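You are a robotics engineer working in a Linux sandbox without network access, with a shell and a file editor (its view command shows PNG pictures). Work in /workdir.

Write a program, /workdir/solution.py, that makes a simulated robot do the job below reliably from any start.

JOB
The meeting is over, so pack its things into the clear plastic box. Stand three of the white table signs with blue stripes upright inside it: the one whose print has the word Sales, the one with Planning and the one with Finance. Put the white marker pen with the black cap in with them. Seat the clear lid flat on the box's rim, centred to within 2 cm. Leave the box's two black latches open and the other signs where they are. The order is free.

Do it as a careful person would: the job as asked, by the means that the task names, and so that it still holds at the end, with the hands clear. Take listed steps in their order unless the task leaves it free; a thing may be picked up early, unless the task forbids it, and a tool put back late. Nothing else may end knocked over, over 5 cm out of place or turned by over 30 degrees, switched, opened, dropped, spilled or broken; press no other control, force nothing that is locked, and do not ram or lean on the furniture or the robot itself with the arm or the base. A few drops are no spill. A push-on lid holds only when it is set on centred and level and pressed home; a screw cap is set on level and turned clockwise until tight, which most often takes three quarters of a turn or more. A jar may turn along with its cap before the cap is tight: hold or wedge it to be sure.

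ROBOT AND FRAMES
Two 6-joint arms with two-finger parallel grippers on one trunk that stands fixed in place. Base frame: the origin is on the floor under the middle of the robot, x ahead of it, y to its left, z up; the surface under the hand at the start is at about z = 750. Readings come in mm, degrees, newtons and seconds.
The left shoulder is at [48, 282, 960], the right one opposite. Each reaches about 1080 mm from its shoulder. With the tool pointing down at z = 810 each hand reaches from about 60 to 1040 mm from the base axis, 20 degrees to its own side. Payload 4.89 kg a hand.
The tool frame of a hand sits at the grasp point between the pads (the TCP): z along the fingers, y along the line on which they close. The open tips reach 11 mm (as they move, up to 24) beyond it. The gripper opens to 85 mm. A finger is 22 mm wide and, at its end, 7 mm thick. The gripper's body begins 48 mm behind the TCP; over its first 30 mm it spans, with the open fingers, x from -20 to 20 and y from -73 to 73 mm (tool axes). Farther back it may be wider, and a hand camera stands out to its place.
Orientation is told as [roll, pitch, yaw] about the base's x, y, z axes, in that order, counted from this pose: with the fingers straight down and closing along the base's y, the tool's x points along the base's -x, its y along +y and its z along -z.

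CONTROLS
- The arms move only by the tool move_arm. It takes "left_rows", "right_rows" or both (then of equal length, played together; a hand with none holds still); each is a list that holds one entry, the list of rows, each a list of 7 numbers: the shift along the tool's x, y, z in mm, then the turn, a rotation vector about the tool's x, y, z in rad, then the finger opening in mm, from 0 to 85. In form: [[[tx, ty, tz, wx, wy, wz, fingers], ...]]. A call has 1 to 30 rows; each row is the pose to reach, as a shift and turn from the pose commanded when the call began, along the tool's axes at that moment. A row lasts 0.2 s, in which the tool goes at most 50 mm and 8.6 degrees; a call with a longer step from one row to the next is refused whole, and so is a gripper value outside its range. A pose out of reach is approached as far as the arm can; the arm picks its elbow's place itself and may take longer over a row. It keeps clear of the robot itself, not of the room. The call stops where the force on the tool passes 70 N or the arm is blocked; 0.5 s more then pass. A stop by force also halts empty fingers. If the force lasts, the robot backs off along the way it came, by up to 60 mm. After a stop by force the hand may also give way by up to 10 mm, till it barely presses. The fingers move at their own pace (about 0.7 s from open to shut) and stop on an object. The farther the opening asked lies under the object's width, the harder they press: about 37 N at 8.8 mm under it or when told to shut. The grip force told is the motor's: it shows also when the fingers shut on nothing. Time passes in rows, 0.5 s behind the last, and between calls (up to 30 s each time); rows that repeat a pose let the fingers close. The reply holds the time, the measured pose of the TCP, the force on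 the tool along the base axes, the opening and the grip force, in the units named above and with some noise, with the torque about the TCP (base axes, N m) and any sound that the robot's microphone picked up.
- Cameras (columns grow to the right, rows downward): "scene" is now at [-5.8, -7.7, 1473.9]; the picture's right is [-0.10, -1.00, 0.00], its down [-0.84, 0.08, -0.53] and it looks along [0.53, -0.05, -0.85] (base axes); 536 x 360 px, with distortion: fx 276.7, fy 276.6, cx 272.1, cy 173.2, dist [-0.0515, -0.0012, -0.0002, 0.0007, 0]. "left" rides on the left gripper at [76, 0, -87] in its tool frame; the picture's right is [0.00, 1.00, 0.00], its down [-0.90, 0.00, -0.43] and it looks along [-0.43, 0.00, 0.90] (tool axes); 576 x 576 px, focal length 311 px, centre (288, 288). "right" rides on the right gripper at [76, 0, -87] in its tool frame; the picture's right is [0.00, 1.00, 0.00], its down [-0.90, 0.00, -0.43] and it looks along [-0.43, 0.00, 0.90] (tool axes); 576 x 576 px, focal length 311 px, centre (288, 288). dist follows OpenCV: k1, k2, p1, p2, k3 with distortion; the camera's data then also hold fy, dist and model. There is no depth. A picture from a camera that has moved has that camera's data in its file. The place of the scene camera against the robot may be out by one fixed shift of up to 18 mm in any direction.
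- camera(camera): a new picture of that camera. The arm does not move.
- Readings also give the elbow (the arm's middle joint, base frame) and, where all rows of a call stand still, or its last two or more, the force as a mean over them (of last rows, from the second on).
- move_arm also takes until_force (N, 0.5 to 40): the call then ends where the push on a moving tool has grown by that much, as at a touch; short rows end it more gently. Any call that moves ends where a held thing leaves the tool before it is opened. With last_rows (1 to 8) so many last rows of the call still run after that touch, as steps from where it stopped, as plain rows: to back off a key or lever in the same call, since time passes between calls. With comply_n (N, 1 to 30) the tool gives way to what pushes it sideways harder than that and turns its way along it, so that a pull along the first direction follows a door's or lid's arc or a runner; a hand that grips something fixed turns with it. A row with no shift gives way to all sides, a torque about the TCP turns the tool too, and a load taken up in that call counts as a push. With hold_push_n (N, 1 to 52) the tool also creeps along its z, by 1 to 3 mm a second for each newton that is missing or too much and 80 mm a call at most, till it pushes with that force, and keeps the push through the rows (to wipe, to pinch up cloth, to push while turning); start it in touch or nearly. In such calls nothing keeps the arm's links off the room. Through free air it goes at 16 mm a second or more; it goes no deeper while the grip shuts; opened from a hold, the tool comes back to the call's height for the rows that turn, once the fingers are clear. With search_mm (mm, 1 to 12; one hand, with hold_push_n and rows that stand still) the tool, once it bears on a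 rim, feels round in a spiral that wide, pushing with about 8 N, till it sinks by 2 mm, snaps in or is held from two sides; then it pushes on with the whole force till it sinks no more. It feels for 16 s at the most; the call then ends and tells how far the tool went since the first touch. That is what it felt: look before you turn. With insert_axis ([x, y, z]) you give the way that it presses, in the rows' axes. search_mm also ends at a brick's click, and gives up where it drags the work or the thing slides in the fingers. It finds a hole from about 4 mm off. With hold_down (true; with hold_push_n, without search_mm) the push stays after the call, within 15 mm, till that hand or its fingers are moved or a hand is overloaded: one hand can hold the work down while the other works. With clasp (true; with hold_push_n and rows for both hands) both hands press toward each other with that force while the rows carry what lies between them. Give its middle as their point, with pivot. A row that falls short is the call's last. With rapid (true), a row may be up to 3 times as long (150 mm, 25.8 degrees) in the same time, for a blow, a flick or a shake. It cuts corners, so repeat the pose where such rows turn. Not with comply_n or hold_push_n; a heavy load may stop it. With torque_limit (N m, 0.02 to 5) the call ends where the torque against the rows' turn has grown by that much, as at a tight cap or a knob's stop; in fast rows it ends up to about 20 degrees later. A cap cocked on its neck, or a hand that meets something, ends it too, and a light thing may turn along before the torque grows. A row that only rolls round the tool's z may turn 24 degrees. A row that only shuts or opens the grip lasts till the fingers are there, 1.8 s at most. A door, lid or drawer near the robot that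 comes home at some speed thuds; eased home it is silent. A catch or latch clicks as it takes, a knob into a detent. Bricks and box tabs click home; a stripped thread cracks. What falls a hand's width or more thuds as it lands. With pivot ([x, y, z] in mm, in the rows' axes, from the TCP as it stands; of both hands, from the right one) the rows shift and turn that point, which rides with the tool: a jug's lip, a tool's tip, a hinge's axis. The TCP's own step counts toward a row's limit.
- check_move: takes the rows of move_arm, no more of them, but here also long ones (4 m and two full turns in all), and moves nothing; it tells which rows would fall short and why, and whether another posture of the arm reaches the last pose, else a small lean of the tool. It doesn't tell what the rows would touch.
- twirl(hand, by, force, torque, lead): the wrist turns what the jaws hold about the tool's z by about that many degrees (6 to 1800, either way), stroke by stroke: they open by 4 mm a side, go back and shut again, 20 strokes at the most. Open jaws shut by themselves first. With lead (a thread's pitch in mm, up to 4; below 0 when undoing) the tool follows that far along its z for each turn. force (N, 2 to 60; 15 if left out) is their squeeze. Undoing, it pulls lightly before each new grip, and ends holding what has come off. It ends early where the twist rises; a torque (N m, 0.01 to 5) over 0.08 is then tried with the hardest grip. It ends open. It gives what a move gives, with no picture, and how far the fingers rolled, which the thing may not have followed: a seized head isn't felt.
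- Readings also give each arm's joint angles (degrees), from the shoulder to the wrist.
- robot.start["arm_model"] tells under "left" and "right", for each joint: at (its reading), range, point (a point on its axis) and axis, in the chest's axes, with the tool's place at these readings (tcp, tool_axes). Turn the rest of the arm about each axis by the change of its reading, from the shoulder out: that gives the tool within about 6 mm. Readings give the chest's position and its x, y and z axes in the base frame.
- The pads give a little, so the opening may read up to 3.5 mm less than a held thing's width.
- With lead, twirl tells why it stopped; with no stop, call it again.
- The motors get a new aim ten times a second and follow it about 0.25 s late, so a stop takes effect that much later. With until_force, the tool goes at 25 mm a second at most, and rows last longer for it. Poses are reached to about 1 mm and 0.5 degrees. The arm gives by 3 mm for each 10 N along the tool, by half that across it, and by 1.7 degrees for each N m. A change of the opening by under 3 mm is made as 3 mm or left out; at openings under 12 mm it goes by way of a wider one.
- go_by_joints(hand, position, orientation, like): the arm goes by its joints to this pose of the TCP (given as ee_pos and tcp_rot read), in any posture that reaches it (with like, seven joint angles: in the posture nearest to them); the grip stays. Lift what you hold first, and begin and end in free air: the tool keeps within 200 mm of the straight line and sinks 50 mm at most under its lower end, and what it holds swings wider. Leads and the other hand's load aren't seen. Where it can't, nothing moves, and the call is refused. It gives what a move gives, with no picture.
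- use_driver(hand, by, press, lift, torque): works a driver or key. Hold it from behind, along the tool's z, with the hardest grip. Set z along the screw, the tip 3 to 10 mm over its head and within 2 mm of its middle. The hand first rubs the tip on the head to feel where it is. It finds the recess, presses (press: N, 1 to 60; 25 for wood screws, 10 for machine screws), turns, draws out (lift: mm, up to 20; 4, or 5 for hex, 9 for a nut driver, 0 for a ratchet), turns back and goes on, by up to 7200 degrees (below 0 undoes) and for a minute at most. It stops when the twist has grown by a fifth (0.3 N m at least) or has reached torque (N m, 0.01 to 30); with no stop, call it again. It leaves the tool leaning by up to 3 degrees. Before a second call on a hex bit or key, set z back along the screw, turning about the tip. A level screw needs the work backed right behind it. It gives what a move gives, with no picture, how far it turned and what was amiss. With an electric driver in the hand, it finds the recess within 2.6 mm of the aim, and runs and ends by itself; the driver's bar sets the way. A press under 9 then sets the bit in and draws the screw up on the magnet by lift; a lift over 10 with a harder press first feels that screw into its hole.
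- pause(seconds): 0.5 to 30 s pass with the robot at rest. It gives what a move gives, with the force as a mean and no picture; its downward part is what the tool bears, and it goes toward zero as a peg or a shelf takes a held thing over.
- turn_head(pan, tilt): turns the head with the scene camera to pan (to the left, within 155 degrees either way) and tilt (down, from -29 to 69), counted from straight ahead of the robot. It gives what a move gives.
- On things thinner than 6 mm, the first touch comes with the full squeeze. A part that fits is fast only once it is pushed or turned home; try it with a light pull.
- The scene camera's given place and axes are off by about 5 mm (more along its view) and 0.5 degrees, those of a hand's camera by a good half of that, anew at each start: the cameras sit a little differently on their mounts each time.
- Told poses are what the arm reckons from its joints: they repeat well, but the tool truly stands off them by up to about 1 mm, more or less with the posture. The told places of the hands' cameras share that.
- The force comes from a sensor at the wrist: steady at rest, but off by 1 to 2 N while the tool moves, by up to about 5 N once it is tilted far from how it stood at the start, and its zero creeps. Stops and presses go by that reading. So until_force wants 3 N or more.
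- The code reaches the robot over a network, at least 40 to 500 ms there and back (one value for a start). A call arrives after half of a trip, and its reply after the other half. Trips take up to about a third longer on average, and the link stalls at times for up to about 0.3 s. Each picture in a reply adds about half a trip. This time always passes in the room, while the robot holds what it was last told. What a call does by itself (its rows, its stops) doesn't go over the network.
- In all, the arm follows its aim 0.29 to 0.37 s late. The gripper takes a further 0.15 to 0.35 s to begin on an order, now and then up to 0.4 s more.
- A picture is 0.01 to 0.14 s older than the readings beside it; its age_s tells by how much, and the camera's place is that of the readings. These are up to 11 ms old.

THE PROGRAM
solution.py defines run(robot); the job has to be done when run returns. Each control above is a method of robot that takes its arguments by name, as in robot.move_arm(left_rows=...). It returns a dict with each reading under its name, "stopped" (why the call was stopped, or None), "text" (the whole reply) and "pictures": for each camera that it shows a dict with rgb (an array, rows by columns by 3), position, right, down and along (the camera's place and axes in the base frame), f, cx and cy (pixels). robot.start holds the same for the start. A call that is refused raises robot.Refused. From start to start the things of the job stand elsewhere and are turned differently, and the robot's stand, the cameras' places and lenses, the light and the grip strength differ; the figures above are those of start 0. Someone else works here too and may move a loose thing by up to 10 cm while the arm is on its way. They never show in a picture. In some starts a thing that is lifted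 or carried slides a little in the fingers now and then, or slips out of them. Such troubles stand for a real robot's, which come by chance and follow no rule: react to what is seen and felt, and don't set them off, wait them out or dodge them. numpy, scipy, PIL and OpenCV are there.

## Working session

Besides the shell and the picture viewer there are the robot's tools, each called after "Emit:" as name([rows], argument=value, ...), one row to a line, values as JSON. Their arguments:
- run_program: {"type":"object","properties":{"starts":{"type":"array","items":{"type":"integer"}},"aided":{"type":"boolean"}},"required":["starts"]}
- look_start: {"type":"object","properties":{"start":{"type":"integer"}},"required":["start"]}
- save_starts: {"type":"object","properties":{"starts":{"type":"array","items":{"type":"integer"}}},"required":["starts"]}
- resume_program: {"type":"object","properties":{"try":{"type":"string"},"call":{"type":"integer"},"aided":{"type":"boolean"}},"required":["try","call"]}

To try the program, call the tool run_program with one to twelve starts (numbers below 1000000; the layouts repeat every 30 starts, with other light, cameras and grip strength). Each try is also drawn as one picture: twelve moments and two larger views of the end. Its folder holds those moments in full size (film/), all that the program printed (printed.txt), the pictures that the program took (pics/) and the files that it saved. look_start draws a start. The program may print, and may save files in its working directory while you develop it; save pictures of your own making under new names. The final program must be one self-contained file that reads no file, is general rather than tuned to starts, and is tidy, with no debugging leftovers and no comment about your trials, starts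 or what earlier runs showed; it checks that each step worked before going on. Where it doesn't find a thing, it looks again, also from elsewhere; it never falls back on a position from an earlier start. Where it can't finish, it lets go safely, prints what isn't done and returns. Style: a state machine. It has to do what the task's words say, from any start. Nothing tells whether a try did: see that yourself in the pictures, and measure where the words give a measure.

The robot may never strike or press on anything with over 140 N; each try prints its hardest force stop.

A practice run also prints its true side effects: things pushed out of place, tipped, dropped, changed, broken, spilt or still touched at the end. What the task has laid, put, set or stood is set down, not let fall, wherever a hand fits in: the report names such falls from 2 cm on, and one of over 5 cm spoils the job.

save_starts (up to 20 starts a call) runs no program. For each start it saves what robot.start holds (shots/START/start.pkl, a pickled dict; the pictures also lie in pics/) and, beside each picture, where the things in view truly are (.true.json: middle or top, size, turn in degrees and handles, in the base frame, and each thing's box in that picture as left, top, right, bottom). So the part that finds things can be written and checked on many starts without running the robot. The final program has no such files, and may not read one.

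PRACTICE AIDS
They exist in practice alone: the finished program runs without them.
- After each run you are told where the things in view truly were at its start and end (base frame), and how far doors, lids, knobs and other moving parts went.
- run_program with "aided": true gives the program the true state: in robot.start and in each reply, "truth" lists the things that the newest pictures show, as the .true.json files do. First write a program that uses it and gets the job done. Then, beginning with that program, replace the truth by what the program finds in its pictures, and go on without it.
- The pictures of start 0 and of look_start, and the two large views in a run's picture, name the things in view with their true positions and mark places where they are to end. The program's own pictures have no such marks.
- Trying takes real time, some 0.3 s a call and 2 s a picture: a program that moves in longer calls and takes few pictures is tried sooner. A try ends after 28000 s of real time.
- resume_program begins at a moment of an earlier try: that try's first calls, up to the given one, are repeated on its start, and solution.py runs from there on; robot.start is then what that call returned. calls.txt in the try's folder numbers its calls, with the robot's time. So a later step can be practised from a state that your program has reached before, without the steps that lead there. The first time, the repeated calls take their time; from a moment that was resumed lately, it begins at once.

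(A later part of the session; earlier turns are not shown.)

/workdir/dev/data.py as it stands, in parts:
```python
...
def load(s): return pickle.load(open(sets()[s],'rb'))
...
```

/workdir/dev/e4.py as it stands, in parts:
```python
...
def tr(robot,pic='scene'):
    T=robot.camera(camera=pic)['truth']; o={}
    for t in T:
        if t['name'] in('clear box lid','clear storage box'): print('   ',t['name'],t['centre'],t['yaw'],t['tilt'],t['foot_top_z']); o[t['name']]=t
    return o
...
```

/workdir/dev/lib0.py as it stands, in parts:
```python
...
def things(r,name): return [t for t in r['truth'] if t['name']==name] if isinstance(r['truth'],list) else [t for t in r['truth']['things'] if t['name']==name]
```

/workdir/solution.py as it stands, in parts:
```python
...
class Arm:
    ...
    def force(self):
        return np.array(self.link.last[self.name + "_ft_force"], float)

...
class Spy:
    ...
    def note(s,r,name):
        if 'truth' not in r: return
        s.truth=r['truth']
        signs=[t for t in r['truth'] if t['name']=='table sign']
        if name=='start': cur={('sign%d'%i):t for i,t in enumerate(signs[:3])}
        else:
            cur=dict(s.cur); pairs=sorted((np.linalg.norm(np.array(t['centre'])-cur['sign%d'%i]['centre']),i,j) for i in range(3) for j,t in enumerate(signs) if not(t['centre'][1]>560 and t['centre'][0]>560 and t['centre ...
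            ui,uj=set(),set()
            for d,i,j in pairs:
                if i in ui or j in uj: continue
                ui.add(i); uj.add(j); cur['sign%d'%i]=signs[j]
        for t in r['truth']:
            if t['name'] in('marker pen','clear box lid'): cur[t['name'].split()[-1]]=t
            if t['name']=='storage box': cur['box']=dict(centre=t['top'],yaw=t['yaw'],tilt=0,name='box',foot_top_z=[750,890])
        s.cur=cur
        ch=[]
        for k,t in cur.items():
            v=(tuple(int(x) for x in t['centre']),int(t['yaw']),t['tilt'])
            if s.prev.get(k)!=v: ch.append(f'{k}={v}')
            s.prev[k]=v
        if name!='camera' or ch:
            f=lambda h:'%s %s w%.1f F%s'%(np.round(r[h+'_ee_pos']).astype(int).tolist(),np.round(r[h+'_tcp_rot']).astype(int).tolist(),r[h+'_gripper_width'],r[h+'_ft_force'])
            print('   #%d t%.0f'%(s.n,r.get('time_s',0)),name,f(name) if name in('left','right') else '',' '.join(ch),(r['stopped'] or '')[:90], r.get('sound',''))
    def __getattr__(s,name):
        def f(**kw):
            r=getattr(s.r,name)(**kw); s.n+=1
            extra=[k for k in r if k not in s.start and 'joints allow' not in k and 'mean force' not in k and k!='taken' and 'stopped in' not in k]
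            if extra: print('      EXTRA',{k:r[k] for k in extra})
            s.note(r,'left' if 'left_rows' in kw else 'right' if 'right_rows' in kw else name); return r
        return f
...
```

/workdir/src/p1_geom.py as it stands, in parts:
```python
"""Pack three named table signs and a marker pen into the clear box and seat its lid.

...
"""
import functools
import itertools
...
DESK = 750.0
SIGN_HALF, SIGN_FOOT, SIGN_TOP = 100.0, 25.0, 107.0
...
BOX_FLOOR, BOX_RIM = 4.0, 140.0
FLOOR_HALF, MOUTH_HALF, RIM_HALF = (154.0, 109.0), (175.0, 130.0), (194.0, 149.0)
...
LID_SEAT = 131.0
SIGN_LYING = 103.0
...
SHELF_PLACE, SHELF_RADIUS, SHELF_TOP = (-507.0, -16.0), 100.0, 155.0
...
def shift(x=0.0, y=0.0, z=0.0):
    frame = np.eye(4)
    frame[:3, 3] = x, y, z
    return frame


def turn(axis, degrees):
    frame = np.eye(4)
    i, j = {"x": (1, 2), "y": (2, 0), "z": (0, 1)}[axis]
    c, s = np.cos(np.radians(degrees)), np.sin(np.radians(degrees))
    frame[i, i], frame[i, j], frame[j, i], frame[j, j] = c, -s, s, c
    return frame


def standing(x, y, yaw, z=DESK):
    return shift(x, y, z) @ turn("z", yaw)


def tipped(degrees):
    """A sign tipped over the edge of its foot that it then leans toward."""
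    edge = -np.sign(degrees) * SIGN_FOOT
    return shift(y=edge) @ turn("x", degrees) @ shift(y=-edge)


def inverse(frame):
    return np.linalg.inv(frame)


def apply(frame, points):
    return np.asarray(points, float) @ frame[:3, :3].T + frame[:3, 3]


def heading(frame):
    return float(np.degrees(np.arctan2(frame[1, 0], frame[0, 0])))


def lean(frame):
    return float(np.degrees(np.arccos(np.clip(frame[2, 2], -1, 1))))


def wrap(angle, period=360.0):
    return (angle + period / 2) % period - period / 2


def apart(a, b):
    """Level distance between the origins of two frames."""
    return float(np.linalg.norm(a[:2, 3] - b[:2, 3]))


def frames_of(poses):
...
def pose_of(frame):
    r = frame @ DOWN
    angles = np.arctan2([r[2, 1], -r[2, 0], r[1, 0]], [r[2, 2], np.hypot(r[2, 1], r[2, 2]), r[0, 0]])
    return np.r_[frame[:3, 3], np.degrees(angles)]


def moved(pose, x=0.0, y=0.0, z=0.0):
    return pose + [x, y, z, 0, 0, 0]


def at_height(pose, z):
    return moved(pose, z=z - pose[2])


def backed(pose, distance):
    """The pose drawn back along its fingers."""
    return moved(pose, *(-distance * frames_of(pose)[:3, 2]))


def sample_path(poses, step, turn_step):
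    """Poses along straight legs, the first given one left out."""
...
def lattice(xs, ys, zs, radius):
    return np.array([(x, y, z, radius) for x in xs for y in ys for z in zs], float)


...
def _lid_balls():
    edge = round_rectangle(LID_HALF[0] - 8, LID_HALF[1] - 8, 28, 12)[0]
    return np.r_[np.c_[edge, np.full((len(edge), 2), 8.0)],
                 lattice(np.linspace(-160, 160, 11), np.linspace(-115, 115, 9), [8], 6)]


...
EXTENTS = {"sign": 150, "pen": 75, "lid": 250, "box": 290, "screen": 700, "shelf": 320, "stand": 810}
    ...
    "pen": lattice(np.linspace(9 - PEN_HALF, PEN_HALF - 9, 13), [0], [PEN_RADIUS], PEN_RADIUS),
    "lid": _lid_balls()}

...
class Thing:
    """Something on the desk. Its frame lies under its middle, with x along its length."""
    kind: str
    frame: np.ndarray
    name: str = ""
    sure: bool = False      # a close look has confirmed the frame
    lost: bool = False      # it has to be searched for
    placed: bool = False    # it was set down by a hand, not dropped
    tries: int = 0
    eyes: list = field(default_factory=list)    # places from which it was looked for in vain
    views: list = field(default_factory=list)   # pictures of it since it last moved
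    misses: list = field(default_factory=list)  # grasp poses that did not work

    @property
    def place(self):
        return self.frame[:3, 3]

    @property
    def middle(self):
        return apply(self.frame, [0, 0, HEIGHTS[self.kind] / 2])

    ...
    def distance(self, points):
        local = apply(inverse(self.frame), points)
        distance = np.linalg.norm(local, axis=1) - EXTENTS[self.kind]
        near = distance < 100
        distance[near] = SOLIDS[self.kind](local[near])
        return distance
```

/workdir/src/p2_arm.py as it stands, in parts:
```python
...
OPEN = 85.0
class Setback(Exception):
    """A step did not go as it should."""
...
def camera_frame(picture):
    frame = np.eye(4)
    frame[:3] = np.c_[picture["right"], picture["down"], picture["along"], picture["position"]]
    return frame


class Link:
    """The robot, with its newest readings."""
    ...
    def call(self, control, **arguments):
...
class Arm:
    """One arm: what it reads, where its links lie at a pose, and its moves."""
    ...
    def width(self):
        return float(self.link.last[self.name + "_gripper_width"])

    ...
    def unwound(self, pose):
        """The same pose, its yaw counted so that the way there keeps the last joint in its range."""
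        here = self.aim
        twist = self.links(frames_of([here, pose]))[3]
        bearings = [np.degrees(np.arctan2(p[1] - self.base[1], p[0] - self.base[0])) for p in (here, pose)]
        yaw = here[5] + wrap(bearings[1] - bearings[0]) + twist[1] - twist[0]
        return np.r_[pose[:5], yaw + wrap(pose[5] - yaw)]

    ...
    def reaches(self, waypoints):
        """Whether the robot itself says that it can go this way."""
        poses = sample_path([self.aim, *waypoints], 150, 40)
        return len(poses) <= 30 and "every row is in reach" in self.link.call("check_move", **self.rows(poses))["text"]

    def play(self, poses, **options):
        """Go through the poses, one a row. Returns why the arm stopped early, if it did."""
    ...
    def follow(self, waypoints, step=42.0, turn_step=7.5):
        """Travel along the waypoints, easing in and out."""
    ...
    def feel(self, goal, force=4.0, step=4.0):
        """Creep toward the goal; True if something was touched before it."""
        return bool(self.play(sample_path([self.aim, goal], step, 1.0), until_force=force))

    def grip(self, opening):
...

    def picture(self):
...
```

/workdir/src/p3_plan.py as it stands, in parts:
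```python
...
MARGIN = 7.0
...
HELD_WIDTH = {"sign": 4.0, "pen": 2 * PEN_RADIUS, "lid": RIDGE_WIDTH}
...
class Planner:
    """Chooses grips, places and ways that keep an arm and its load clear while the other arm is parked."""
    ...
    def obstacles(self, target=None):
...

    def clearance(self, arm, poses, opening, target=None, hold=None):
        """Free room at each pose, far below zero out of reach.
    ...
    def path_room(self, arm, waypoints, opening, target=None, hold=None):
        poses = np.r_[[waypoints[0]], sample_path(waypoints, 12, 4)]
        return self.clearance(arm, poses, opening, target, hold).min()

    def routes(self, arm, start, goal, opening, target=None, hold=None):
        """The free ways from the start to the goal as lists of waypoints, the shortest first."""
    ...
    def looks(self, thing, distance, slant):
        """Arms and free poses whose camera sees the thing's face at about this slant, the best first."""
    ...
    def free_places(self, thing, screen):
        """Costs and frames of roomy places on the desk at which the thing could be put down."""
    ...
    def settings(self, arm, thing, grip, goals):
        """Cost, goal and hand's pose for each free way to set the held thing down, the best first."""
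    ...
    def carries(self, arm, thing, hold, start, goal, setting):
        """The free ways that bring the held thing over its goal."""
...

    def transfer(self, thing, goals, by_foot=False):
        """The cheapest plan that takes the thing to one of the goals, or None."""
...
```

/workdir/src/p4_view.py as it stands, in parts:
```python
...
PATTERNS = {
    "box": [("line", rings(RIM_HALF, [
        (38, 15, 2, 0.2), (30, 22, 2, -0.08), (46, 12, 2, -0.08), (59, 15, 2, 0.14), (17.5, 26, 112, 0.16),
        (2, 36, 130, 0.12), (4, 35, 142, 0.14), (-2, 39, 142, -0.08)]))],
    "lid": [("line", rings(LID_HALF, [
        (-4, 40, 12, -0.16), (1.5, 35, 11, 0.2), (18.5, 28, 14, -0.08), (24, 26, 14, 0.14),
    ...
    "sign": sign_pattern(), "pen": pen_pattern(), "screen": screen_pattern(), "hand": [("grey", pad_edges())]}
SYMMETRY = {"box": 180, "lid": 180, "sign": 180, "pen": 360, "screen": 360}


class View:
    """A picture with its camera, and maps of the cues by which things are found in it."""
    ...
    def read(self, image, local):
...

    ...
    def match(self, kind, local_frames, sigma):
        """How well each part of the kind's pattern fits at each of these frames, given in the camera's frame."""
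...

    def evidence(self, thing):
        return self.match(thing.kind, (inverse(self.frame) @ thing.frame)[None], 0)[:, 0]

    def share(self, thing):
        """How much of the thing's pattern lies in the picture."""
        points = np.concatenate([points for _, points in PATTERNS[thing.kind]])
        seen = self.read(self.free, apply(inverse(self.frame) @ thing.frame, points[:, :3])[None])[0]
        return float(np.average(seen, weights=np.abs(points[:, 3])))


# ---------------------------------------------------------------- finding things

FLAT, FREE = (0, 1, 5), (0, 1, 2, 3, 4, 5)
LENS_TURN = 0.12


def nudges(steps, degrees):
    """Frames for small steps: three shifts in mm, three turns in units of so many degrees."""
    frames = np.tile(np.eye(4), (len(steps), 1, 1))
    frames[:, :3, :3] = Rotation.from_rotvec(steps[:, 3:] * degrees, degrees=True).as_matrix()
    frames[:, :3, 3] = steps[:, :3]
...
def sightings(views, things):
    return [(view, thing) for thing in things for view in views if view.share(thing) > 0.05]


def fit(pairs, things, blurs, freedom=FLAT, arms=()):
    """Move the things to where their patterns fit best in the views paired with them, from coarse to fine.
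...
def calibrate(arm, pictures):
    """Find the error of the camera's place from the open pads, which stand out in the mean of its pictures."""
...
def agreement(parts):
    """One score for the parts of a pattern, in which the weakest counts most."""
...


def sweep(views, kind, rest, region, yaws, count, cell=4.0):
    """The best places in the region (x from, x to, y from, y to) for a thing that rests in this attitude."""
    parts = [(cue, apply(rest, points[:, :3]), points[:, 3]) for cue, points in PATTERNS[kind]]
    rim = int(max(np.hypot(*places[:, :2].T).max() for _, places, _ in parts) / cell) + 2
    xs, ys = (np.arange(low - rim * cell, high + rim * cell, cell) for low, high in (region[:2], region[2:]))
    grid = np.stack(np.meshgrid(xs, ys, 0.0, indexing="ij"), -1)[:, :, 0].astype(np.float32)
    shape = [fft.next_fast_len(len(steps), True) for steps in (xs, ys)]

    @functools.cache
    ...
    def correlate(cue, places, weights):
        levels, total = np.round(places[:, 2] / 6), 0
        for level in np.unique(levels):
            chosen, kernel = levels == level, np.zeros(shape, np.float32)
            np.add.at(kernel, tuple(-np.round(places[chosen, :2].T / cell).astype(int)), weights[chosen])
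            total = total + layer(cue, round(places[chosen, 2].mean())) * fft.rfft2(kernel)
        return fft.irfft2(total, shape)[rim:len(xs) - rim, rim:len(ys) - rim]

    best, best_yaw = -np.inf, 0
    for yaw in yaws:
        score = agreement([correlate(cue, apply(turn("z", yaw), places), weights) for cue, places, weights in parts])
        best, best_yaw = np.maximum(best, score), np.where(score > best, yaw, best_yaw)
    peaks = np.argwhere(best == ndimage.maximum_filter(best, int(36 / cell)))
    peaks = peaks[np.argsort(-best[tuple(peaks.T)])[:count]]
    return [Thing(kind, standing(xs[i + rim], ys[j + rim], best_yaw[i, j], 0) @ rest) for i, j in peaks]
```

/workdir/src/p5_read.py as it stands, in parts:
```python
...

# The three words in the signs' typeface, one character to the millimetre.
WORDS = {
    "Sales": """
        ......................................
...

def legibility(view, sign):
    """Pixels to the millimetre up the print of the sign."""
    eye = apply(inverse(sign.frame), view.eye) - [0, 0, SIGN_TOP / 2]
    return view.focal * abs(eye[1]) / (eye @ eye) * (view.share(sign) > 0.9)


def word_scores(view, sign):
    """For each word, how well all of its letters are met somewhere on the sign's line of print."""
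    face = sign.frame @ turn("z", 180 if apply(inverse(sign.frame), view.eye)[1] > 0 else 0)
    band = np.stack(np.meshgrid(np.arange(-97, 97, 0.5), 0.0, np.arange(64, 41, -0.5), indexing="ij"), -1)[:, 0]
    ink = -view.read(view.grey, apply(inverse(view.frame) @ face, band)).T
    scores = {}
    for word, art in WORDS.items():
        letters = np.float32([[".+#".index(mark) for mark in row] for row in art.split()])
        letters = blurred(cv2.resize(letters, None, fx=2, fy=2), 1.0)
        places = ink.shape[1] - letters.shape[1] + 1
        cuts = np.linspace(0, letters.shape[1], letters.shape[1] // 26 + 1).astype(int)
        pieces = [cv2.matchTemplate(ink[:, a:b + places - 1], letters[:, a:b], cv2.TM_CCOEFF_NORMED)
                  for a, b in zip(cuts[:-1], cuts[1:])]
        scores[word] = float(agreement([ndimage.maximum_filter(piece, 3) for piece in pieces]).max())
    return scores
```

```bash
cd /workdir; python - <<'E'
p='/workdir/src/p3_plan.py'; s=open(p).read()
s=s.replace('''        poses = np.r_[[waypoints[0]], sample_path(waypoints, 12, 4)]
        return self.clearance(arm, poses, opening, target, hold).min()''','''        return self.clearance(arm, sample_path(waypoints, 12, 4), opening, target, hold).min()''')
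open(p,'w').write(s)
p='/workdir/src/p4_view.py'; s=open(p).read()
a=s.index('    def evidence('); b=s.index('# ---------------------------------------------------------------- finding')
s=s[:a]+'''    def evidence(self, thing):
        return self.match(thing.kind, (inverse(self.frame) @ thing.frame)[None], 0)[:, 0]

    def shares(self, thing):
        """How much of each part of the thing's pattern lies in the picture."""
        frame = inverse(self.frame) @ thing.frame
        return np.array([np.average(self.read(self.free, apply(frame, points[:, :3])[None])[0],
                                    weights=np.abs(points[:, 3])) for _, points in PATTERNS[thing.kind]])

    def legibility(self, sign):
        return legibility(self.eye, sign) * self.focal


def legibility(eye, sign):
    """The angle in radians under which a millimetre up the sign's face is seen."""
    eye = apply(inverse(sign.frame), eye) - [0, 0, SIGN_TOP / 2]
    return abs(eye[1]) / (eye @ eye)


'''+s[b:]
s=s.replace("if view.share(thing) > 0.05]","if view.shares(thing).mean() > 0.05]")
s=s.replace('''SYMMETRY = {"box": 180, "lid": 180, "sign": 180, "pen": 360, "screen": 360}
''','')
s=s.replace('''LENS_TURN = 0.12
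''','''LENS_TURN = 0.12
YAW_STEP = {"box": 2, "lid": 2, "sign": 4, "pen": 8, "screen": 1}
PROOF = {"box": 0.42, "lid": 0.38, "sign": 0.33, "pen": 0.3, "screen": 0.8}
''')
s=s.replace("def sweep(views, kind, rest, region, yaws, count, cell=4.0):","def sweep(views, kind, rest, region, count, cell=4.0):")
s=s.replace('''    best, best_yaw = -np.inf, 0
    for yaw in yaws:''','''    yaws = range(0, 360 if kind == "pen" or lean(rest) > 1 else 180, YAW_STEP[kind])
    best, best_yaw = -np.inf, 0
    for yaw in range(80, 101) if kind == "screen" else yaws:''')
s+='''

def strength(views, thing):
    """How well the thing is seen at its frame, counting only what the views could show of it."""
    shares = sum(view.shares(thing) * (min(1.0, view.legibility(thing) / 0.3) if thing.kind == "sign" else 1)
                 for view in views)
    shown = shares > 0.3
    if shown.mean() < 0.5:
        return 0.0
    return float(agreement(sum(view.evidence(thing) for view in views)[shown] / shares[shown]))


def support(views, thing):
    return float(agreement(sum(view.evidence(thing) for view in views)))


def displacement(a, b):
    """How far the points of one thing lie at most from those of another of its kind."""
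    return float(spatial.KDTree(a.points()).query(b.points())[0].max())


def settle(views, thing):
    """Fit the thing as it rests. If it fits clearly better tilted or raised, take that instead."""
    pairs = sightings(views, [thing])
    fit(pairs, [thing], (2.5, 0.8))
    if thing.kind in ("sign", "lid"):
        free = Thing(thing.kind, thing.frame)
        fit([(view, free) for view, _ in pairs], [free], (4, 1.5, 0.5), FREE)
        if (displacement(free, thing) > 5 and support(views, free) > 1.08 * support(views, thing)
                and free.points()[:, 2].min() > DESK - 8):
            thing.frame = free.frame


def spot(views, kind, rests, region, known=(), count=2):
    """Things of this kind that the views show in the region, other than the known ones; the surest first."""
    def fresh(thing, others):
        return all(other.distance(thing.middle[None])[0] > 14 for other in others if other.kind == kind)

    found = []
    for rest in rests:
        for thing in [t for t in sweep(views, kind, rest, region, count + 2 * len(known)) if fresh(t, known)][:count]:
            settle(views, thing)
            found.append(thing)
    kept = []
    for thing in sorted(found, key=lambda thing: -support(views, thing)):
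        if fresh(thing, [*known, *kept]):
            kept.append(thing)
    return kept


def attitude(frame):
    """The frame without its level place and its heading."""
    return turn("z", -heading(frame)) @ shift(*-frame[:2, 3]) @ frame


def around(thing, radius):
    x, y = thing.place[:2]
    return x - radius, x + radius, y - radius, y + radius


def fallen_rests(kind):
    """Attitudes in which a thing may come to rest after a fall, the commonest first."""
    desk, rim = shift(z=DESK), shift(z=DESK + BOX_RIM)
    if kind == "sign":
        return [[desk, desk @ tipped(SIGN_LYING)],
                [desk @ tipped(35), desk @ tipped(68), rim, rim @ tipped(90),
                 shift(z=DESK + 60) @ turn("y", 35), shift(z=DESK + 60) @ turn("y", 35) @ tipped(90),
                 shift(z=DESK + 60) @ turn("y", -35) @ tipped(90)]]
    if kind == "lid":
        return [[desk, rim], [shift(z=DESK + 80) @ turn(axis, slope) for axis, slope in (("x", 32), ("y", 24))]
                + [rim @ turn(axis, 12) for axis in "xy"]]
    return [[desk]]
'''
open(p,'w').write(s)
p='/workdir/src/p5_read.py'; s=open(p).read()
a=s.index('def legibility('); b=s.index('def word_scores(')
s=s[:a]+s[b:]
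s=s.replace('''WORDS = {''','''WORD_PROOF = 0.84
WORDS = {''').replace("# The three words in the signs' typeface, one character to the millimetre.\nWORD_PROOF = 0.84\n","WORD_PROOF = 0.84\n# The three words in the signs' typeface, one character to the millimetre.\n")
open(p,'w').write(s)
p='/workdir/src/p1_geom.py'; s=open(p).read()
s=s.replace('''    "lid": _lid_balls()}''','''    "lid": _lid_balls(),
    "box": lattice([-RIM_HALF[0], RIM_HALF[0]], [-RIM_HALF[1], RIM_HALF[1]], [BOX_RIM], 0)}''')
s=s.replace("import functools","import enum\nimport functools")
open(p,'w').write(s)
E
cat > src/p6_job.py <<'E'


# ---------------------------------------------------------------- the job

WORKSPACE = (150, 950, -900, 850)
SURVEY_HEIGHT = DESK + 440
# x, y, pitch and yaw of the hand
SURVEY = {"left": [(330, 320, -5, 0), (520, 500, -10, -90), (660, 380, 20, 0), (600, 200, -25, 0), (520, 130, -10, 90)],
          "right": [(330, -380, -5, 0), (520, -520, -10, 90), (660, -400, 20, 0), (600, -330, -25, 0),
                    (520, -200, -10, -90)]}
SURVEY_SHIFTS = [(0, 0, 0), (60, 80, 25), (-40, -80, -25), (40, -40, 40), (-30, 50, -40)]
# distance and slant of a close look
CLOSE_LOOK = {"sign": (290, 50), "pen": (300, 10), "lid": (400, 10), "box": (430, 10)}
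SIGN_SPACING = 64.0
MAX_TRIES, MAX_SETBACKS, MAX_STEPS = 12, 30, 600


class State(enum.Enum):
    START = enum.auto()
    SURVEY = enum.auto()
    CHOOSE = enum.auto()
    INSPECT = enum.auto()
    SEARCH = enum.auto()
    PLAN = enum.auto()
    APPROACH = enum.auto()
    TAKE = enum.auto()
    CARRY = enum.auto()
    SET_DOWN = enum.auto()
    RECOVER = enum.auto()
    FINISH = enum.auto()
    DONE = enum.auto()


class Job:
    """The state machine. Each state is the method of its name, and returns the next state."""

    def __init__(self, robot):
        self.link = Link(robot)
        self.arms = [Arm(self.link, "left"), Arm(self.link, "right")]
        self.box, self.lid, self.pen, self.screen = (
            Thing(kind, np.eye(4), kind, lost=True, searches=MAX_SEARCHES) for kind in ("box", "lid", "pen", "screen"))
        self.things = [self.box, self.lid, self.pen, self.screen, Thing("stand", standing(0, 0, 0))]
        self.planner = Planner(self.arms, self.things)
        self.arm = self.arms[0]     # the one that may be away from its parking pose
        self.subject = None         # the thing that is being dealt with
        self.just_seen = None
        self.transfer = None
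        self.into_box = True
        self.way_out = []
        self.surveys = self.setbacks = 0

    def run(self):
        state = State.START
        for step in itertools.count():
            if state is not State.FINISH and (step > MAX_STEPS or self.setbacks > MAX_SETBACKS):
                state = State.FINISH
            try:
                state = getattr(self, state.name.lower())()
            except Setback as setback:
                print("Setback:", setback)
                self.setbacks += 1
                state = State.RECOVER
            if state is State.DONE:
                return

    # ---- what is known

    @property
    def signs(self):
        return [thing for thing in self.things if thing.kind == "sign"]

    @property
    def contents(self):
        """What has to go into the box, as far as it has been found."""
        return [self.pen] + [sign for sign in self.signs if sign.name in WORDS]

    def in_box(self, thing):
        points = apply(inverse(self.box.frame), thing.points())
        return bool((np.abs(points[:, :2]) < MOUTH_HALF).all() and points[:, 2].max() < BOX_RIM - 10)

    def done(self, thing):
        if self.box.lost or thing.lost or not (thing.placed and thing.sure):
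            return False
        local = inverse(self.box.frame) @ thing.frame
        if thing is self.lid:
            return bool(np.hypot(*local[:2, 3]) < 8 and abs(local[2, 3] - LID_SEAT) < 4 and lean(local) < 1.5)
        return self.in_box(thing) and (thing is self.pen or lean(local) < 5)

    def undone(self):
        packed = [thing.name for thing in self.contents if self.done(thing)]
        left = [f"the {word} sign is not standing in the box" for word in WORDS if word not in packed]
        left += ["the pen is not in the box"] * (self.pen.name not in packed)
        return left + ["the lid is not seated on the box"] * (not self.done(self.lid))

    def goals(self, thing):
        """Costs and frames of the places at which the thing should end."""
        if not self.into_box:
            return self.planner.free_places(thing, self.screen)
        if thing is self.lid:
            return [(0, self.box.frame @ shift(z=LID_SEAT))]
        floor = self.box.frame @ shift(z=BOX_FLOOR)
        if thing is self.pen:
            return [(abs(across) / 10, floor @ standing(end * 110, across, 90, 0))
                    for end in (-1, 1) for across in (0, -20, 20)]
        return [(abs(abs(along) - 35) / 8, floor @ shift(along, slot * SIGN_SPACING))
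                for along in (-35, 35, -45, 45, -20, 20, 0) for slot in (-1, 0, 1)]

    def update(self, thing, frame):
        """Take over a newly seen frame. What stands in the box goes along with it."""
        if thing is self.box and not thing.lost:
            far = displacement(thing, Thing("box", frame)) > 8
            frame = frame @ turn("z", 180 * round((heading(thing.frame) - heading(frame)) / 180))
            for other in self.contents + [self.lid]:
                if far and other.placed and apart(other.frame, thing.frame) < RIM_HALF[0]:
                    other.frame, other.sure = frame @ inverse(thing.frame) @ other.frame, False
        thing.frame, thing.lost = frame, False

    def known_like(self, thing):
        return [other for other in self.planner.obstacles(thing) if other.kind == thing.kind and other.name]

    def sight(self, thing, view, radius=110):
        """The thing as the view shows it near its last place, or None."""
        found = spot([view], thing.kind, [attitude(thing.frame)], around(thing, radius), self.known_like(thing))
        same = Thing(thing.kind, thing.frame)
        settle([view], same)
        best = max(found + [same], key=lambda other: support([view], other) + 0.03 * (other is same))
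        return best if strength([view], best) >= PROOF[thing.kind] else None

    # ---- moves

    def drive(self, arm, goal):
        for way in self.planner.routes(arm, arm.aim, arm.unwound(goal), max(arm.opening, arm.width)):
            if arm.reaches(way):
                arm.follow(way)
                return True
        return False

    def travel(self, arm, goal, opening=OPEN):
        """Bring the empty hand to the goal, the other arm being parked first. False if there is no way."""
        if arm is not self.arm:
            if not self.drive(self.arm, self.arm.park):
                return False
            self.arm = arm
        arm.opening = opening
        return self.drive(arm, goal)

    def look(self, thing, distance, slant):
        for arm, pose in self.planner.looks(thing, distance, slant)[:12]:
            if self.travel(arm, pose):
                return View(arm.picture(), arm)
        return None

    def let_go(self):
        """Lower what the hand holds until it rests on something, and open the fingers."""
        arm = self.arm
        start = arm.aim
        arm.feel(at_height(start, DESK + 15))
        arm.load.lost, arm.load.views, arm.load = True, [], None
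        arm.grip(self.transfer.grip.opening)
        arm.follow([start], 25)

    # ---- states

    def start(self):
        for arm in self.arms:
            arm.follow([arm.park])
        return State.SURVEY

    def survey(self):
        """Look over the whole desk with both hands' cameras, for all that is still missing."""
        dx, dy, spin = SURVEY_SHIFTS[self.surveys]
        self.surveys += 1
        views, pads = [], []
        for arm in self.arms:
            pictures, mounts = [], []
            for x, y, pitch, yaw in SURVEY[arm.name]:
                if self.travel(arm, np.array([x + dx, y + dy, SURVEY_HEIGHT, 0, pitch, yaw + spin])):
                    pictures.append(arm.picture())
                    mounts.append(inverse(arm.frame) @ camera_frame(pictures[-1]))
            if pictures and not arm.lens_steps.any():
                arm.mount = np.mean(mounts, 0)
                pads.append(calibrate(arm, pictures))
            views += [View(picture, arm) for picture in pictures]
        if not views:
            raise Setback("no picture of the desk could be taken")
        if self.screen.lost:
            screen = spot(views, "screen", [shift(z=DESK)], (650, 1050, -200, 250))[0]
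            if support(views, screen) < PROOF["screen"]:
                return State.CHOOSE
            self.update(self.screen, screen.frame)
            self.things.append(Thing("shelf", screen.frame @ shift(*SHELF_PLACE)))
        for thing in [self.box, self.lid] + self.contents:
            if thing.lost:
                self.rediscover(thing, views, WORKSPACE)
        if len(self.contents) <= len(WORDS):
            found = spot(views, "sign", [shift(z=DESK)], WORKSPACE, self.signs, 9)
            self.things += [sign for sign in found if support(views, sign) > 0.25]
        if len(pads) == len(self.arms):
            plain = [thing for thing in [self.box, self.lid, *self.signs]
                     if not thing.lost and strength(views, thing) > 0.3]
            fit(sightings(views, plain) + pads, plain, (1.5, 0), arms=self.arms)
        return State.CHOOSE

    def rediscover(self, thing, views, region):
        """Take the likeliest place of a lost thing from the views. A close look has to confirm it."""
        found = []
        for rests in fallen_rests(thing.kind) if thing.tries else [[shift(z=DESK)]]:
            found += spot(views, thing.kind, rests, region, self.known_like(thing), 3)
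            found = [other for other in found if all(displacement(other, ghost) > 15 for ghost in thing.ghosts)]
            if any(strength(views, other) > 1.3 * PROOF[thing.kind] for other in found):
                break
        best = max(found, key=lambda other: support(views, other), default=None)
        if best and support(views, best) > PROOF[thing.kind]:
            self.update(thing, best.frame)
            thing.sure = False

    def choose(self):
        """Decide what to do next: find, confirm, or move something."""
        can_survey = self.surveys < len(SURVEY_SHIFTS)
        if self.screen.lost:
            return State.SURVEY if can_survey else State.FINISH
        active = [thing for thing in [self.box, self.lid] + self.contents if thing.tries < MAX_TRIES]
        for self.subject in active:
            if self.subject.lost and self.subject.searches < MAX_SEARCHES:
                return State.SEARCH
        for self.subject in sorted(self.signs, key=lambda sign: -sign.place[1]):
            if not self.subject.name:
                return State.INSPECT
        if can_survey and (len(self.contents) <= len(WORDS) or any(thing.lost for thing in active)):
            return State.SURVEY
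        if self.box.lost or self.box not in active:
            return State.FINISH
        active = [thing for thing in active if not thing.lost]
        for self.subject in active:
            if not self.subject.sure and (self.subject is self.box or self.subject.placed or self.subject.ghostly):
                return State.INSPECT
        todo = [thing for thing in self.contents if thing in active and not self.done(thing)]
        if todo:
            covered = self.lid in active and apart(self.lid.frame, self.box.frame) < 300
            first = min(todo, key=lambda thing: (thing is not self.pen, not self.in_box(thing), thing.tries))
            self.subject = self.lid if covered and self.lid.place[2] > DESK + 30 else first
        elif self.lid in active and self.undone() == ["the lid is not seated on the box"]:
            self.subject = self.lid
        else:
            return State.FINISH
        return State.PLAN if self.subject is self.just_seen else State.INSPECT

    def inspect(self):
        """Take a close look at the subject to confirm and refine its place, and read it if it is a new sign."""
        thing, self.just_seen = self.subject, None
        for _ in range(2):
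            view = self.look(thing, *CLOSE_LOOK[thing.kind])
            if view is None:
                break
            thing.eyes.append(view.eye)
            seen = self.sight(thing, view)
            if seen is None:
                continue
            self.update(thing, seen.frame)
            if not thing.name:
                scores = word_scores(view, thing)
                word = max(scores, key=scores.get)
                if scores[word] >= WORD_PROOF and word not in [sign.name for sign in self.signs]:
                    thing.name = word
                elif view.legibility(thing) > 0.5 and view.shares(thing).min() > 0.95:
                    thing.name = "other sign"
                else:
                    continue
            thing.sure, thing.ghostly, thing.eyes, thing.views, self.just_seen = True, False, [], [], thing
            return State.CHOOSE
        if thing.name:
            thing.ghosts.append(Thing(thing.kind, thing.frame))
            thing.lost, thing.tries = True, thing.tries + 1
        elif view is None or seen:
            thing.name = "other sign"
        else:
            self.things.remove(thing)
        return State.CHOOSE

    def search(self):
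        """Look for a lost thing round the place where it was last, from new sides each time."""
        thing = self.subject
        thing.searches += 1
        area = Thing("pen", standing(*thing.place[:2], 0, DESK + 40), eyes=thing.eyes)
        for _ in range(3):
            view = self.look(area, 450, 28)
            if view:
                thing.eyes.append(view.eye)
                thing.views.append(view)
        if thing.views:
            self.rediscover(thing, thing.views, around(thing, 300))
            thing.ghostly, thing.eyes = True, thing.eyes if thing.lost else []
        return State.CHOOSE

    def plan(self):
        """Choose arm, grip and goal. What cannot go straight into the box is first put on a free part of the desk."""
        thing, self.just_seen = self.subject, None
        thing.tries += 1
        ready = thing is not self.lid or all(self.done(other) for other in self.contents)
        ways = [(True, False)] * ready + [(False, True)] * (thing.kind == "sign") + [(False, False)]
        for self.into_box, by_foot in ways:
            self.transfer = self.planner.transfer(thing, self.goals(thing), by_foot)
            if self.transfer:
                return State.APPROACH
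        thing.tries += MAX_TRIES // 4
        return State.CHOOSE

    def approach(self):
        """Go over the thing, see that it is still there, and bring the open fingers round it."""
        plan, thing = self.transfer, self.subject
        arm, peek = plan.arm, plan.hover
        thing.misses.append(plan.grasp)
        if thing.kind == "sign":
            poses = [moved(plan.hover, *(side * thing.frame[:2, 1])) for side in (0, -75, 75)]
            poses = [pose for pose in poses if self.planner.path_room(arm, [plan.hover, pose], 40) >= MARGIN] or [peek]
            peek = max(poses, key=lambda pose: min(0.0016, legibility(apply(frames_of(pose), arm.mount[:3, 3]), thing)))
        if not self.travel(arm, peek, plan.grip.opening):
            return State.CHOOSE
        view = View(arm.picture(), arm)
        seen = self.sight(thing, view)
        if displacement(seen, thing) > 8 if seen else not thing.shy:
            thing.shy = True
            thing.misses.pop()
            self.update(thing, seen.frame if seen else thing.frame)
            return State.CHOOSE
        arm.follow([plan.hover], 25)
        self.way_out = [plan.hover]
        up = thing.frame[:3, 2] if thing is self.lid else -frames_of(plan.grasp)[:3, 2]
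        if thing is self.lid:
            touched = arm.feel(moved(plan.grasp, *(14 * up)), 5) or arm.feel(moved(plan.grasp, *(-12 * up)), 3, 1.5)
        else:
            touched = arm.feel(plan.grasp, 5)
        if touched:
            if (arm.aim[:3] - plan.grasp[:3]) @ up > (3.5 if thing is self.lid else 8):
                raise Setback(f"the fingers met something before they were round the {thing.name}")
            arm.play(np.array([moved(arm.aim, *(3.2 * up))] * 2))
        return State.TAKE

    def take(self):
        """Shut the fingers, check the grip and lift."""
        plan, thing, arm = self.transfer, self.subject, self.arm
        arm.grip(0)
        if not -2.5 < arm.width - HELD_WIDTH[thing.kind] < 3:
            arm.grip(plan.grip.opening)
            raise Setback(f"the fingers did not close on the {thing.name}")
        thing.misses, thing.ghosts, thing.searches = [], [], 0
        thing.sure = thing.placed = thing.shy = False
        arm.load, arm.load_width, self.way_out = thing, arm.width, plan.exit[-1:]
        arm.follow(plan.exit, 20, 4)
        self.way_out = []
        return State.CARRY

    def carry(self):
        """Bring the thing over its goal, and see that the box is still there."""
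        plan, thing, arm = self.transfer, self.subject, self.arm
        ways = ((goal, setting, way)
                for _, goal, setting in self.planner.settings(arm, thing, plan.grip, self.goals(thing))[:12]
                for way in self.planner.carries(arm, thing, plan.grip.hold, arm.aim, goal, setting)
                if arm.reaches(way))
        plan.goal, setting, way = next(ways, (None, None, None))
        if way is None:
            raise Setback(f"there is no free way for the {thing.name}")
        arm.follow(way, 24, 5)
        plan.setting = arm.unwound(setting)
        if self.into_box:
            view = View(arm.picture(), arm)
            seen = self.sight(self.box, view)
            if seen and displacement(seen, self.box) > 8 and support([view], seen) > support([view], self.box) + 0.08:
                self.update(self.box, seen.frame)
                return State.CARRY
        return State.SET_DOWN

    def set_down(self):
        """Lower the thing until it rests, let go and draw back."""
        plan, thing, arm = self.transfer, self.subject, self.arm
        self.way_out = [arm.aim]
        if thing is self.lid and self.into_box:
            self.hook_lid()
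        else:
            arm.feel(moved(plan.setting, z=-12))
        if arm.aim[2] - plan.setting[2] > 35:
            raise Setback(f"the {thing.name} met something above its place")
        arm.load = None
        thing.frame, thing.placed, thing.ghostly = plan.goal, True, False
        self.box.sure = self.box.sure and not self.into_box
        if plan.grip.by_foot:
            arm.grip(12)
            arm.follow([backed(arm.aim, 25)], 4)
            arm.follow([backed(arm.aim, 25)], 15)
            self.way_out = [moved(arm.aim, z=170)]
        else:
            arm.grip(plan.grip.opening - 4)
        arm.follow(self.way_out, 25)
        self.way_out = []
        return State.CHOOSE

    def hook_lid(self):
        """Drop the far skirt of the lid over the rim, draw it back against it, and lower the near side."""
        plan, arm = self.transfer, self.arm
        tool = frames_of(plan.setting)
        far = plan.goal[:3, 3] - tool[:3, 3]
        axes = plan.goal @ turn("z", 90 * round((np.degrees(np.arctan2(far[1], far[0])) - heading(plan.goal)) / 90))
        axes[:3, 3] = tool[:3, 3]

        def pose(ahead, aside, up, tilt):
            frame = axes @ shift(ahead, aside, up) @ turn("y", tilt) @ inverse(axes) @ tool
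            return arm.unwound(pose_of(frame))

        arm.follow([pose(5, 0, 70, 5)], 10, 2)
        arm.feel(pose(5, 0, 18, 5), 6)
        for ahead, aside in ((5, 5), (5, -5), (5, 0), (-4, 0), (-1, 0)):
            arm.feel(pose(ahead, aside, 18, 5), 8, 3)
        if not arm.feel(pose(0, 0, 2, 0.5), 6, 2):
            arm.feel(pose(0, 0, -6, 0), 5, 1.5)

    def recover(self):
        """Get clear after a setback, and doubt all that lies near the hand."""
        arm, self.just_seen = self.arm, None
        for thing in [self.box, self.lid] + self.contents:
            if apart(thing.frame, arm.frame) < 200 + EXTENTS[thing.kind]:
                thing.sure = False
        if arm.load is not None and not arm.holding:
            thing, arm.load = arm.load, None
            thing.frame, thing.lost = arm.frame @ inverse(self.transfer.grip.hold), True
            thing.eyes, thing.views = [], []
            self.link.call("pause", seconds=1.5)
        way, self.way_out = self.way_out, []
        arm.follow(way or [moved(arm.aim, z=30)], 20)
        if arm.load is None:
            return State.CHOOSE
        if self.into_box:
            self.into_box = False
            return State.CARRY
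        self.let_go()
        return State.CHOOSE

    def finish(self):
        """Put down what is still held, take the hands clear, and say what is not done."""
        try:
            if self.arm.holding:
                self.let_go()
            self.arm.load = None
            if not self.drive(self.arm, self.arm.park):
                self.arm.follow([at_height(self.arm.aim, SURVEY_HEIGHT)], 20)
        except Setback as setback:
            print("The hand could not be parked:", setback)
        left = self.undone()
        print("Not done: " + "; ".join(left) + "." if left else "All is packed and the lid is seated.")
        return State.DONE


def run(robot):
    Job(robot).run()
E
python - <<'E'
p='/workdir/src/p1_geom.py'; s=open(p).read()
s=s.replace('''    tries: int = 0
''','''    ghostly: bool = False
    shy: bool = False
    tries: int = 0
    searches: int = 0
    ghosts: list = field(default_factory=list)
''')
open(p,'w').write(s)
p='/workdir/src/p6_job.py'; s=open(p).read()
s=s.replace("MAX_TRIES, MAX_SETBACKS, MAX_STEPS = 12, 30, 600","MAX_TRIES, MAX_SEARCHES, MAX_SETBACKS, MAX_STEPS = 12, 3, 30, 600")
open(p,'w').write(s)
E
cat > dev/trace.py <<'E'


# ======== development trace (not part of the final program)
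import time,builtins,traceback,pickle
def log(*a):
    with open('log.txt','a') as f: builtins.print(*a,file=f)
def print(*a): log('PRINT',*a); builtins.print(*a)
def fr(F): return '(%.0f %.0f %.0f h%.0f l%.1f)'%(*F[:3,3],heading(F),lean(F))
class Spy:
    def __init__(s,robot):
        s.r=robot; s.start=robot.start; s.Refused=robot.Refused; s.n=0; s.truth=robot.start.get('truth',[]); s.t=0; s.prev={}
    def __getattr__(s,name):
        def f(**kw):
            r=getattr(s.r,name)(**kw); s.n+=1; s.t=r.get('time_s') or s.t
            if 'truth' in r: s.truth=r['truth']
            ex={k:r[k] for k in r if k not in s.start and 'joints allow' not in k and 'mean force' not in k and k!='taken' and 'stopped in' not in k}
            if name=='check_move':
                if 'every row is in reach' not in r['text']: log('      CHECK',r['text'][:200].replace('\n',' '))
            elif r['stopped'] or ex:
                h='left' if 'left_rows' in kw else 'right'
                log('      #%d'%s.n,name,np.round(r[h+'_ee_pos'],1).tolist(),'w',r[h+'_gripper_width'],'F',r[h+'_ft_force'],(r['stopped'] or '')[:70],ex or '')
            return r
        return f
NAMES={'sign':'table sign','pen':'marker pen','lid':'clear box lid','box':'clear storage box'}
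def versus(job,th):
    c=[t for t in job.link.robot.truth if t['name']==NAMES.get(th.kind)]
    if not c: return ''
    m=th.middle if th.kind!='pen' else apply(th.frame,[-9,0,9.5])
    t=min(c,key=lambda t:np.linalg.norm(t['centre']-m))
    yaw=t['yaw']+(90 if th.kind=='pen' else 0)
    return 'err %s yaw%+.1f truetilt %s'%(np.round(m-t['centre'],1).tolist(),wrap(heading(th.frame)-yaw,180),t['tilt'])
def traced(name):
    inner=getattr(Job,name)
    def f(self):
        t0=time.process_time(); sp=self.link.robot; n0=sp.n
        try: out=inner(self)
        except Setback: log('#%d-%d t%.0f'%(n0,sp.n,sp.t),name.upper(),self.subject and self.subject.name,'-> setback'); raise
        th=self.subject; more=''
        if name=='survey': more=' '.join('%s%s'%(t.name or '?',fr(t.frame)) for t in self.things if not t.lost and t.kind not in('stand','shelf'))+' lens '+str([a.lens_steps.round(2).tolist() for a in self.arms])
        elif name in('inspect','search'): more='%s %s sure=%d lost=%d done=%d %s'%(th.name,fr(th.frame),th.sure,th.lost,self.done(th),versus(self,th))
        elif name=='plan': p=self.transfer; more='%s %s'%(th.name,p and (p.arm.name,p.grasp.round().tolist(),'foot' if p.grip.by_foot else '','box' if self.into_box else 'DESK',fr(p.goal),len(p.exit)))
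        elif name=='choose': return out
        log('#%d-%d t%.0f cpu%.1f'%(n0,sp.n,sp.t,time.process_time()-t0),name.upper(),more,'' if out is State.CHOOSE else '->'+out.name)
        return out
    setattr(Job,name,f)
for _s in State:
    if _s is not State.DONE: traced(_s.name.lower())
_sight=Job.sight
def sight(self,thing,view,radius=110):
    r=_sight(self,thing,view,radius); o=r or thing
    log('    sight #%d'%self.link.robot.n,thing.name,'ok' if r else 'NO','str %.2f share %.2f'%(strength([view],o),view.shares(o).mean()),'moved %.1f'%displacement(o,thing),('leg %.2f %s'%(view.legibility(o),np.round(list(word_scores(view,o).values()),2)) if thing.kind=='sign' else ''),fr(o.frame) if displacement(o,thing)>5 else '')
    return r
Job.sight=sight
_hook=Job.hook_lid
def hook(self):
    _hook(self); log('    hooked at',(self.arm.pose-self.transfer.setting).round(1).tolist())
Job.hook_lid=hook
def run(robot):
    job=Job(Spy(robot))
    try: job.run()
    except Exception: log(traceback.format_exc()); builtins.print('CRASH',traceback.format_exc()[-600:])
    pickle.dump({a.name:(a.mount,a.lens_steps,a.lens_error) for a in job.arms},open('lens.pkl','wb'))
E
cat > build.sh <<'E'
#!/bin/bash
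cd /workdir
cat src/p1_geom.py src/p2_arm.py src/p4_view.py src/p5_read.py src/p3_plan.py src/p6_job.py "$@" > solution.py
python -c "import solution"
E
chmod +x build.sh; ./build.sh dev/trace.py; wc -l solution.py
```

```text
1685 solution.py
```

Emit:
run_program(starts=[0], aided=true)

```text
start 0: the program ran to its end; ended at 624 s after 687 calls; force stops 0; side effects: none; picture: runs/017_start0/film.png
truly, at the start (base frame, mm): table sign middle [823.0, -175.0, 804.0], turned 85.0 degrees; storage box top [665.0, 264.0, 754.0], turned -93.0 degrees; table sign middle [562.0, -517.0, 804.0], turned 40.0 degrees; table sign middle [386.0, 32.0, 804.0], turned 167.0 degrees; marker pen middle [558.0, 530.0, 759.0], turned -90.0 degrees; clear box lid middle [530.0, -210.0, 758.0], turned 8.0 degrees; rim of the clear storage box top [665.0, 264.0, 881.0], turned -93.0 degrees; clear storage box middle [665.0, 264.0, 822.0], turned -93.0 degrees; right latch of the clear box middle [653.0, 56.0, 860.0], turned to 158.0 degrees (shut 0.0, open 158.0); left latch of the clear box middle [677.0, 472.0, 860.0], turned to 158.0 degrees (shut 0.0, open 158.0)
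truly, at the end (base frame, mm): table sign middle [728.0, 297.0, 808.0], turned 86.0 degrees; storage box top [663.0, 265.0, 754.0], turned -93.0 degrees; table sign middle [599.0, 306.0, 808.0], turned 87.0 degrees; table sign middle [664.0, 300.0, 808.0], turned -94.0 degrees; marker pen middle [647.0, 159.0, 764.0], turned -93.0 degrees; clear box lid middle [665.0, 266.0, 889.0], turned 86.0 degrees; rim of the clear storage box top [663.0, 265.0, 881.0], turned -93.0 degrees; left latch of the clear box middle [676.0, 473.0, 860.0], turned to 158.0 degrees (shut 0.0, open 158.0)
truly, parts that move: right latch of the clear box turns from 0 (shut) to 158 (open) degrees: 158 at the start, 158 to 158 on the way, 158 at the end; left latch of the clear box turns from 0 (shut) to 158 (open) degrees: 158 at the start, 158 to 158 on the way, 158 at the end; earbud case lid turns from 0 (shut) to 100 (open) degrees: -0 at the start, -0 to -0 on the way, -0 at the end; canister flap turns from 0 (shut) to 130 (open) degrees: -0 at the start, -0 to -0 on the way, -0 at the end; right cable flap turns from 0 (shut) to 100 (open) degrees: -0 at the start, -0 to -0 on the way, -0 at the end; drawer key turns from 0 (shut) to 90 (open) degrees: 90 at the start, 90 to 90 on the way, 90 at the end; right pedestal top drawer slides from 0 (shut) to 360 (open) mm: 0 at the start, 0 to 0 on the way, 0 at the end
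All is packed and the lid is seated.
```

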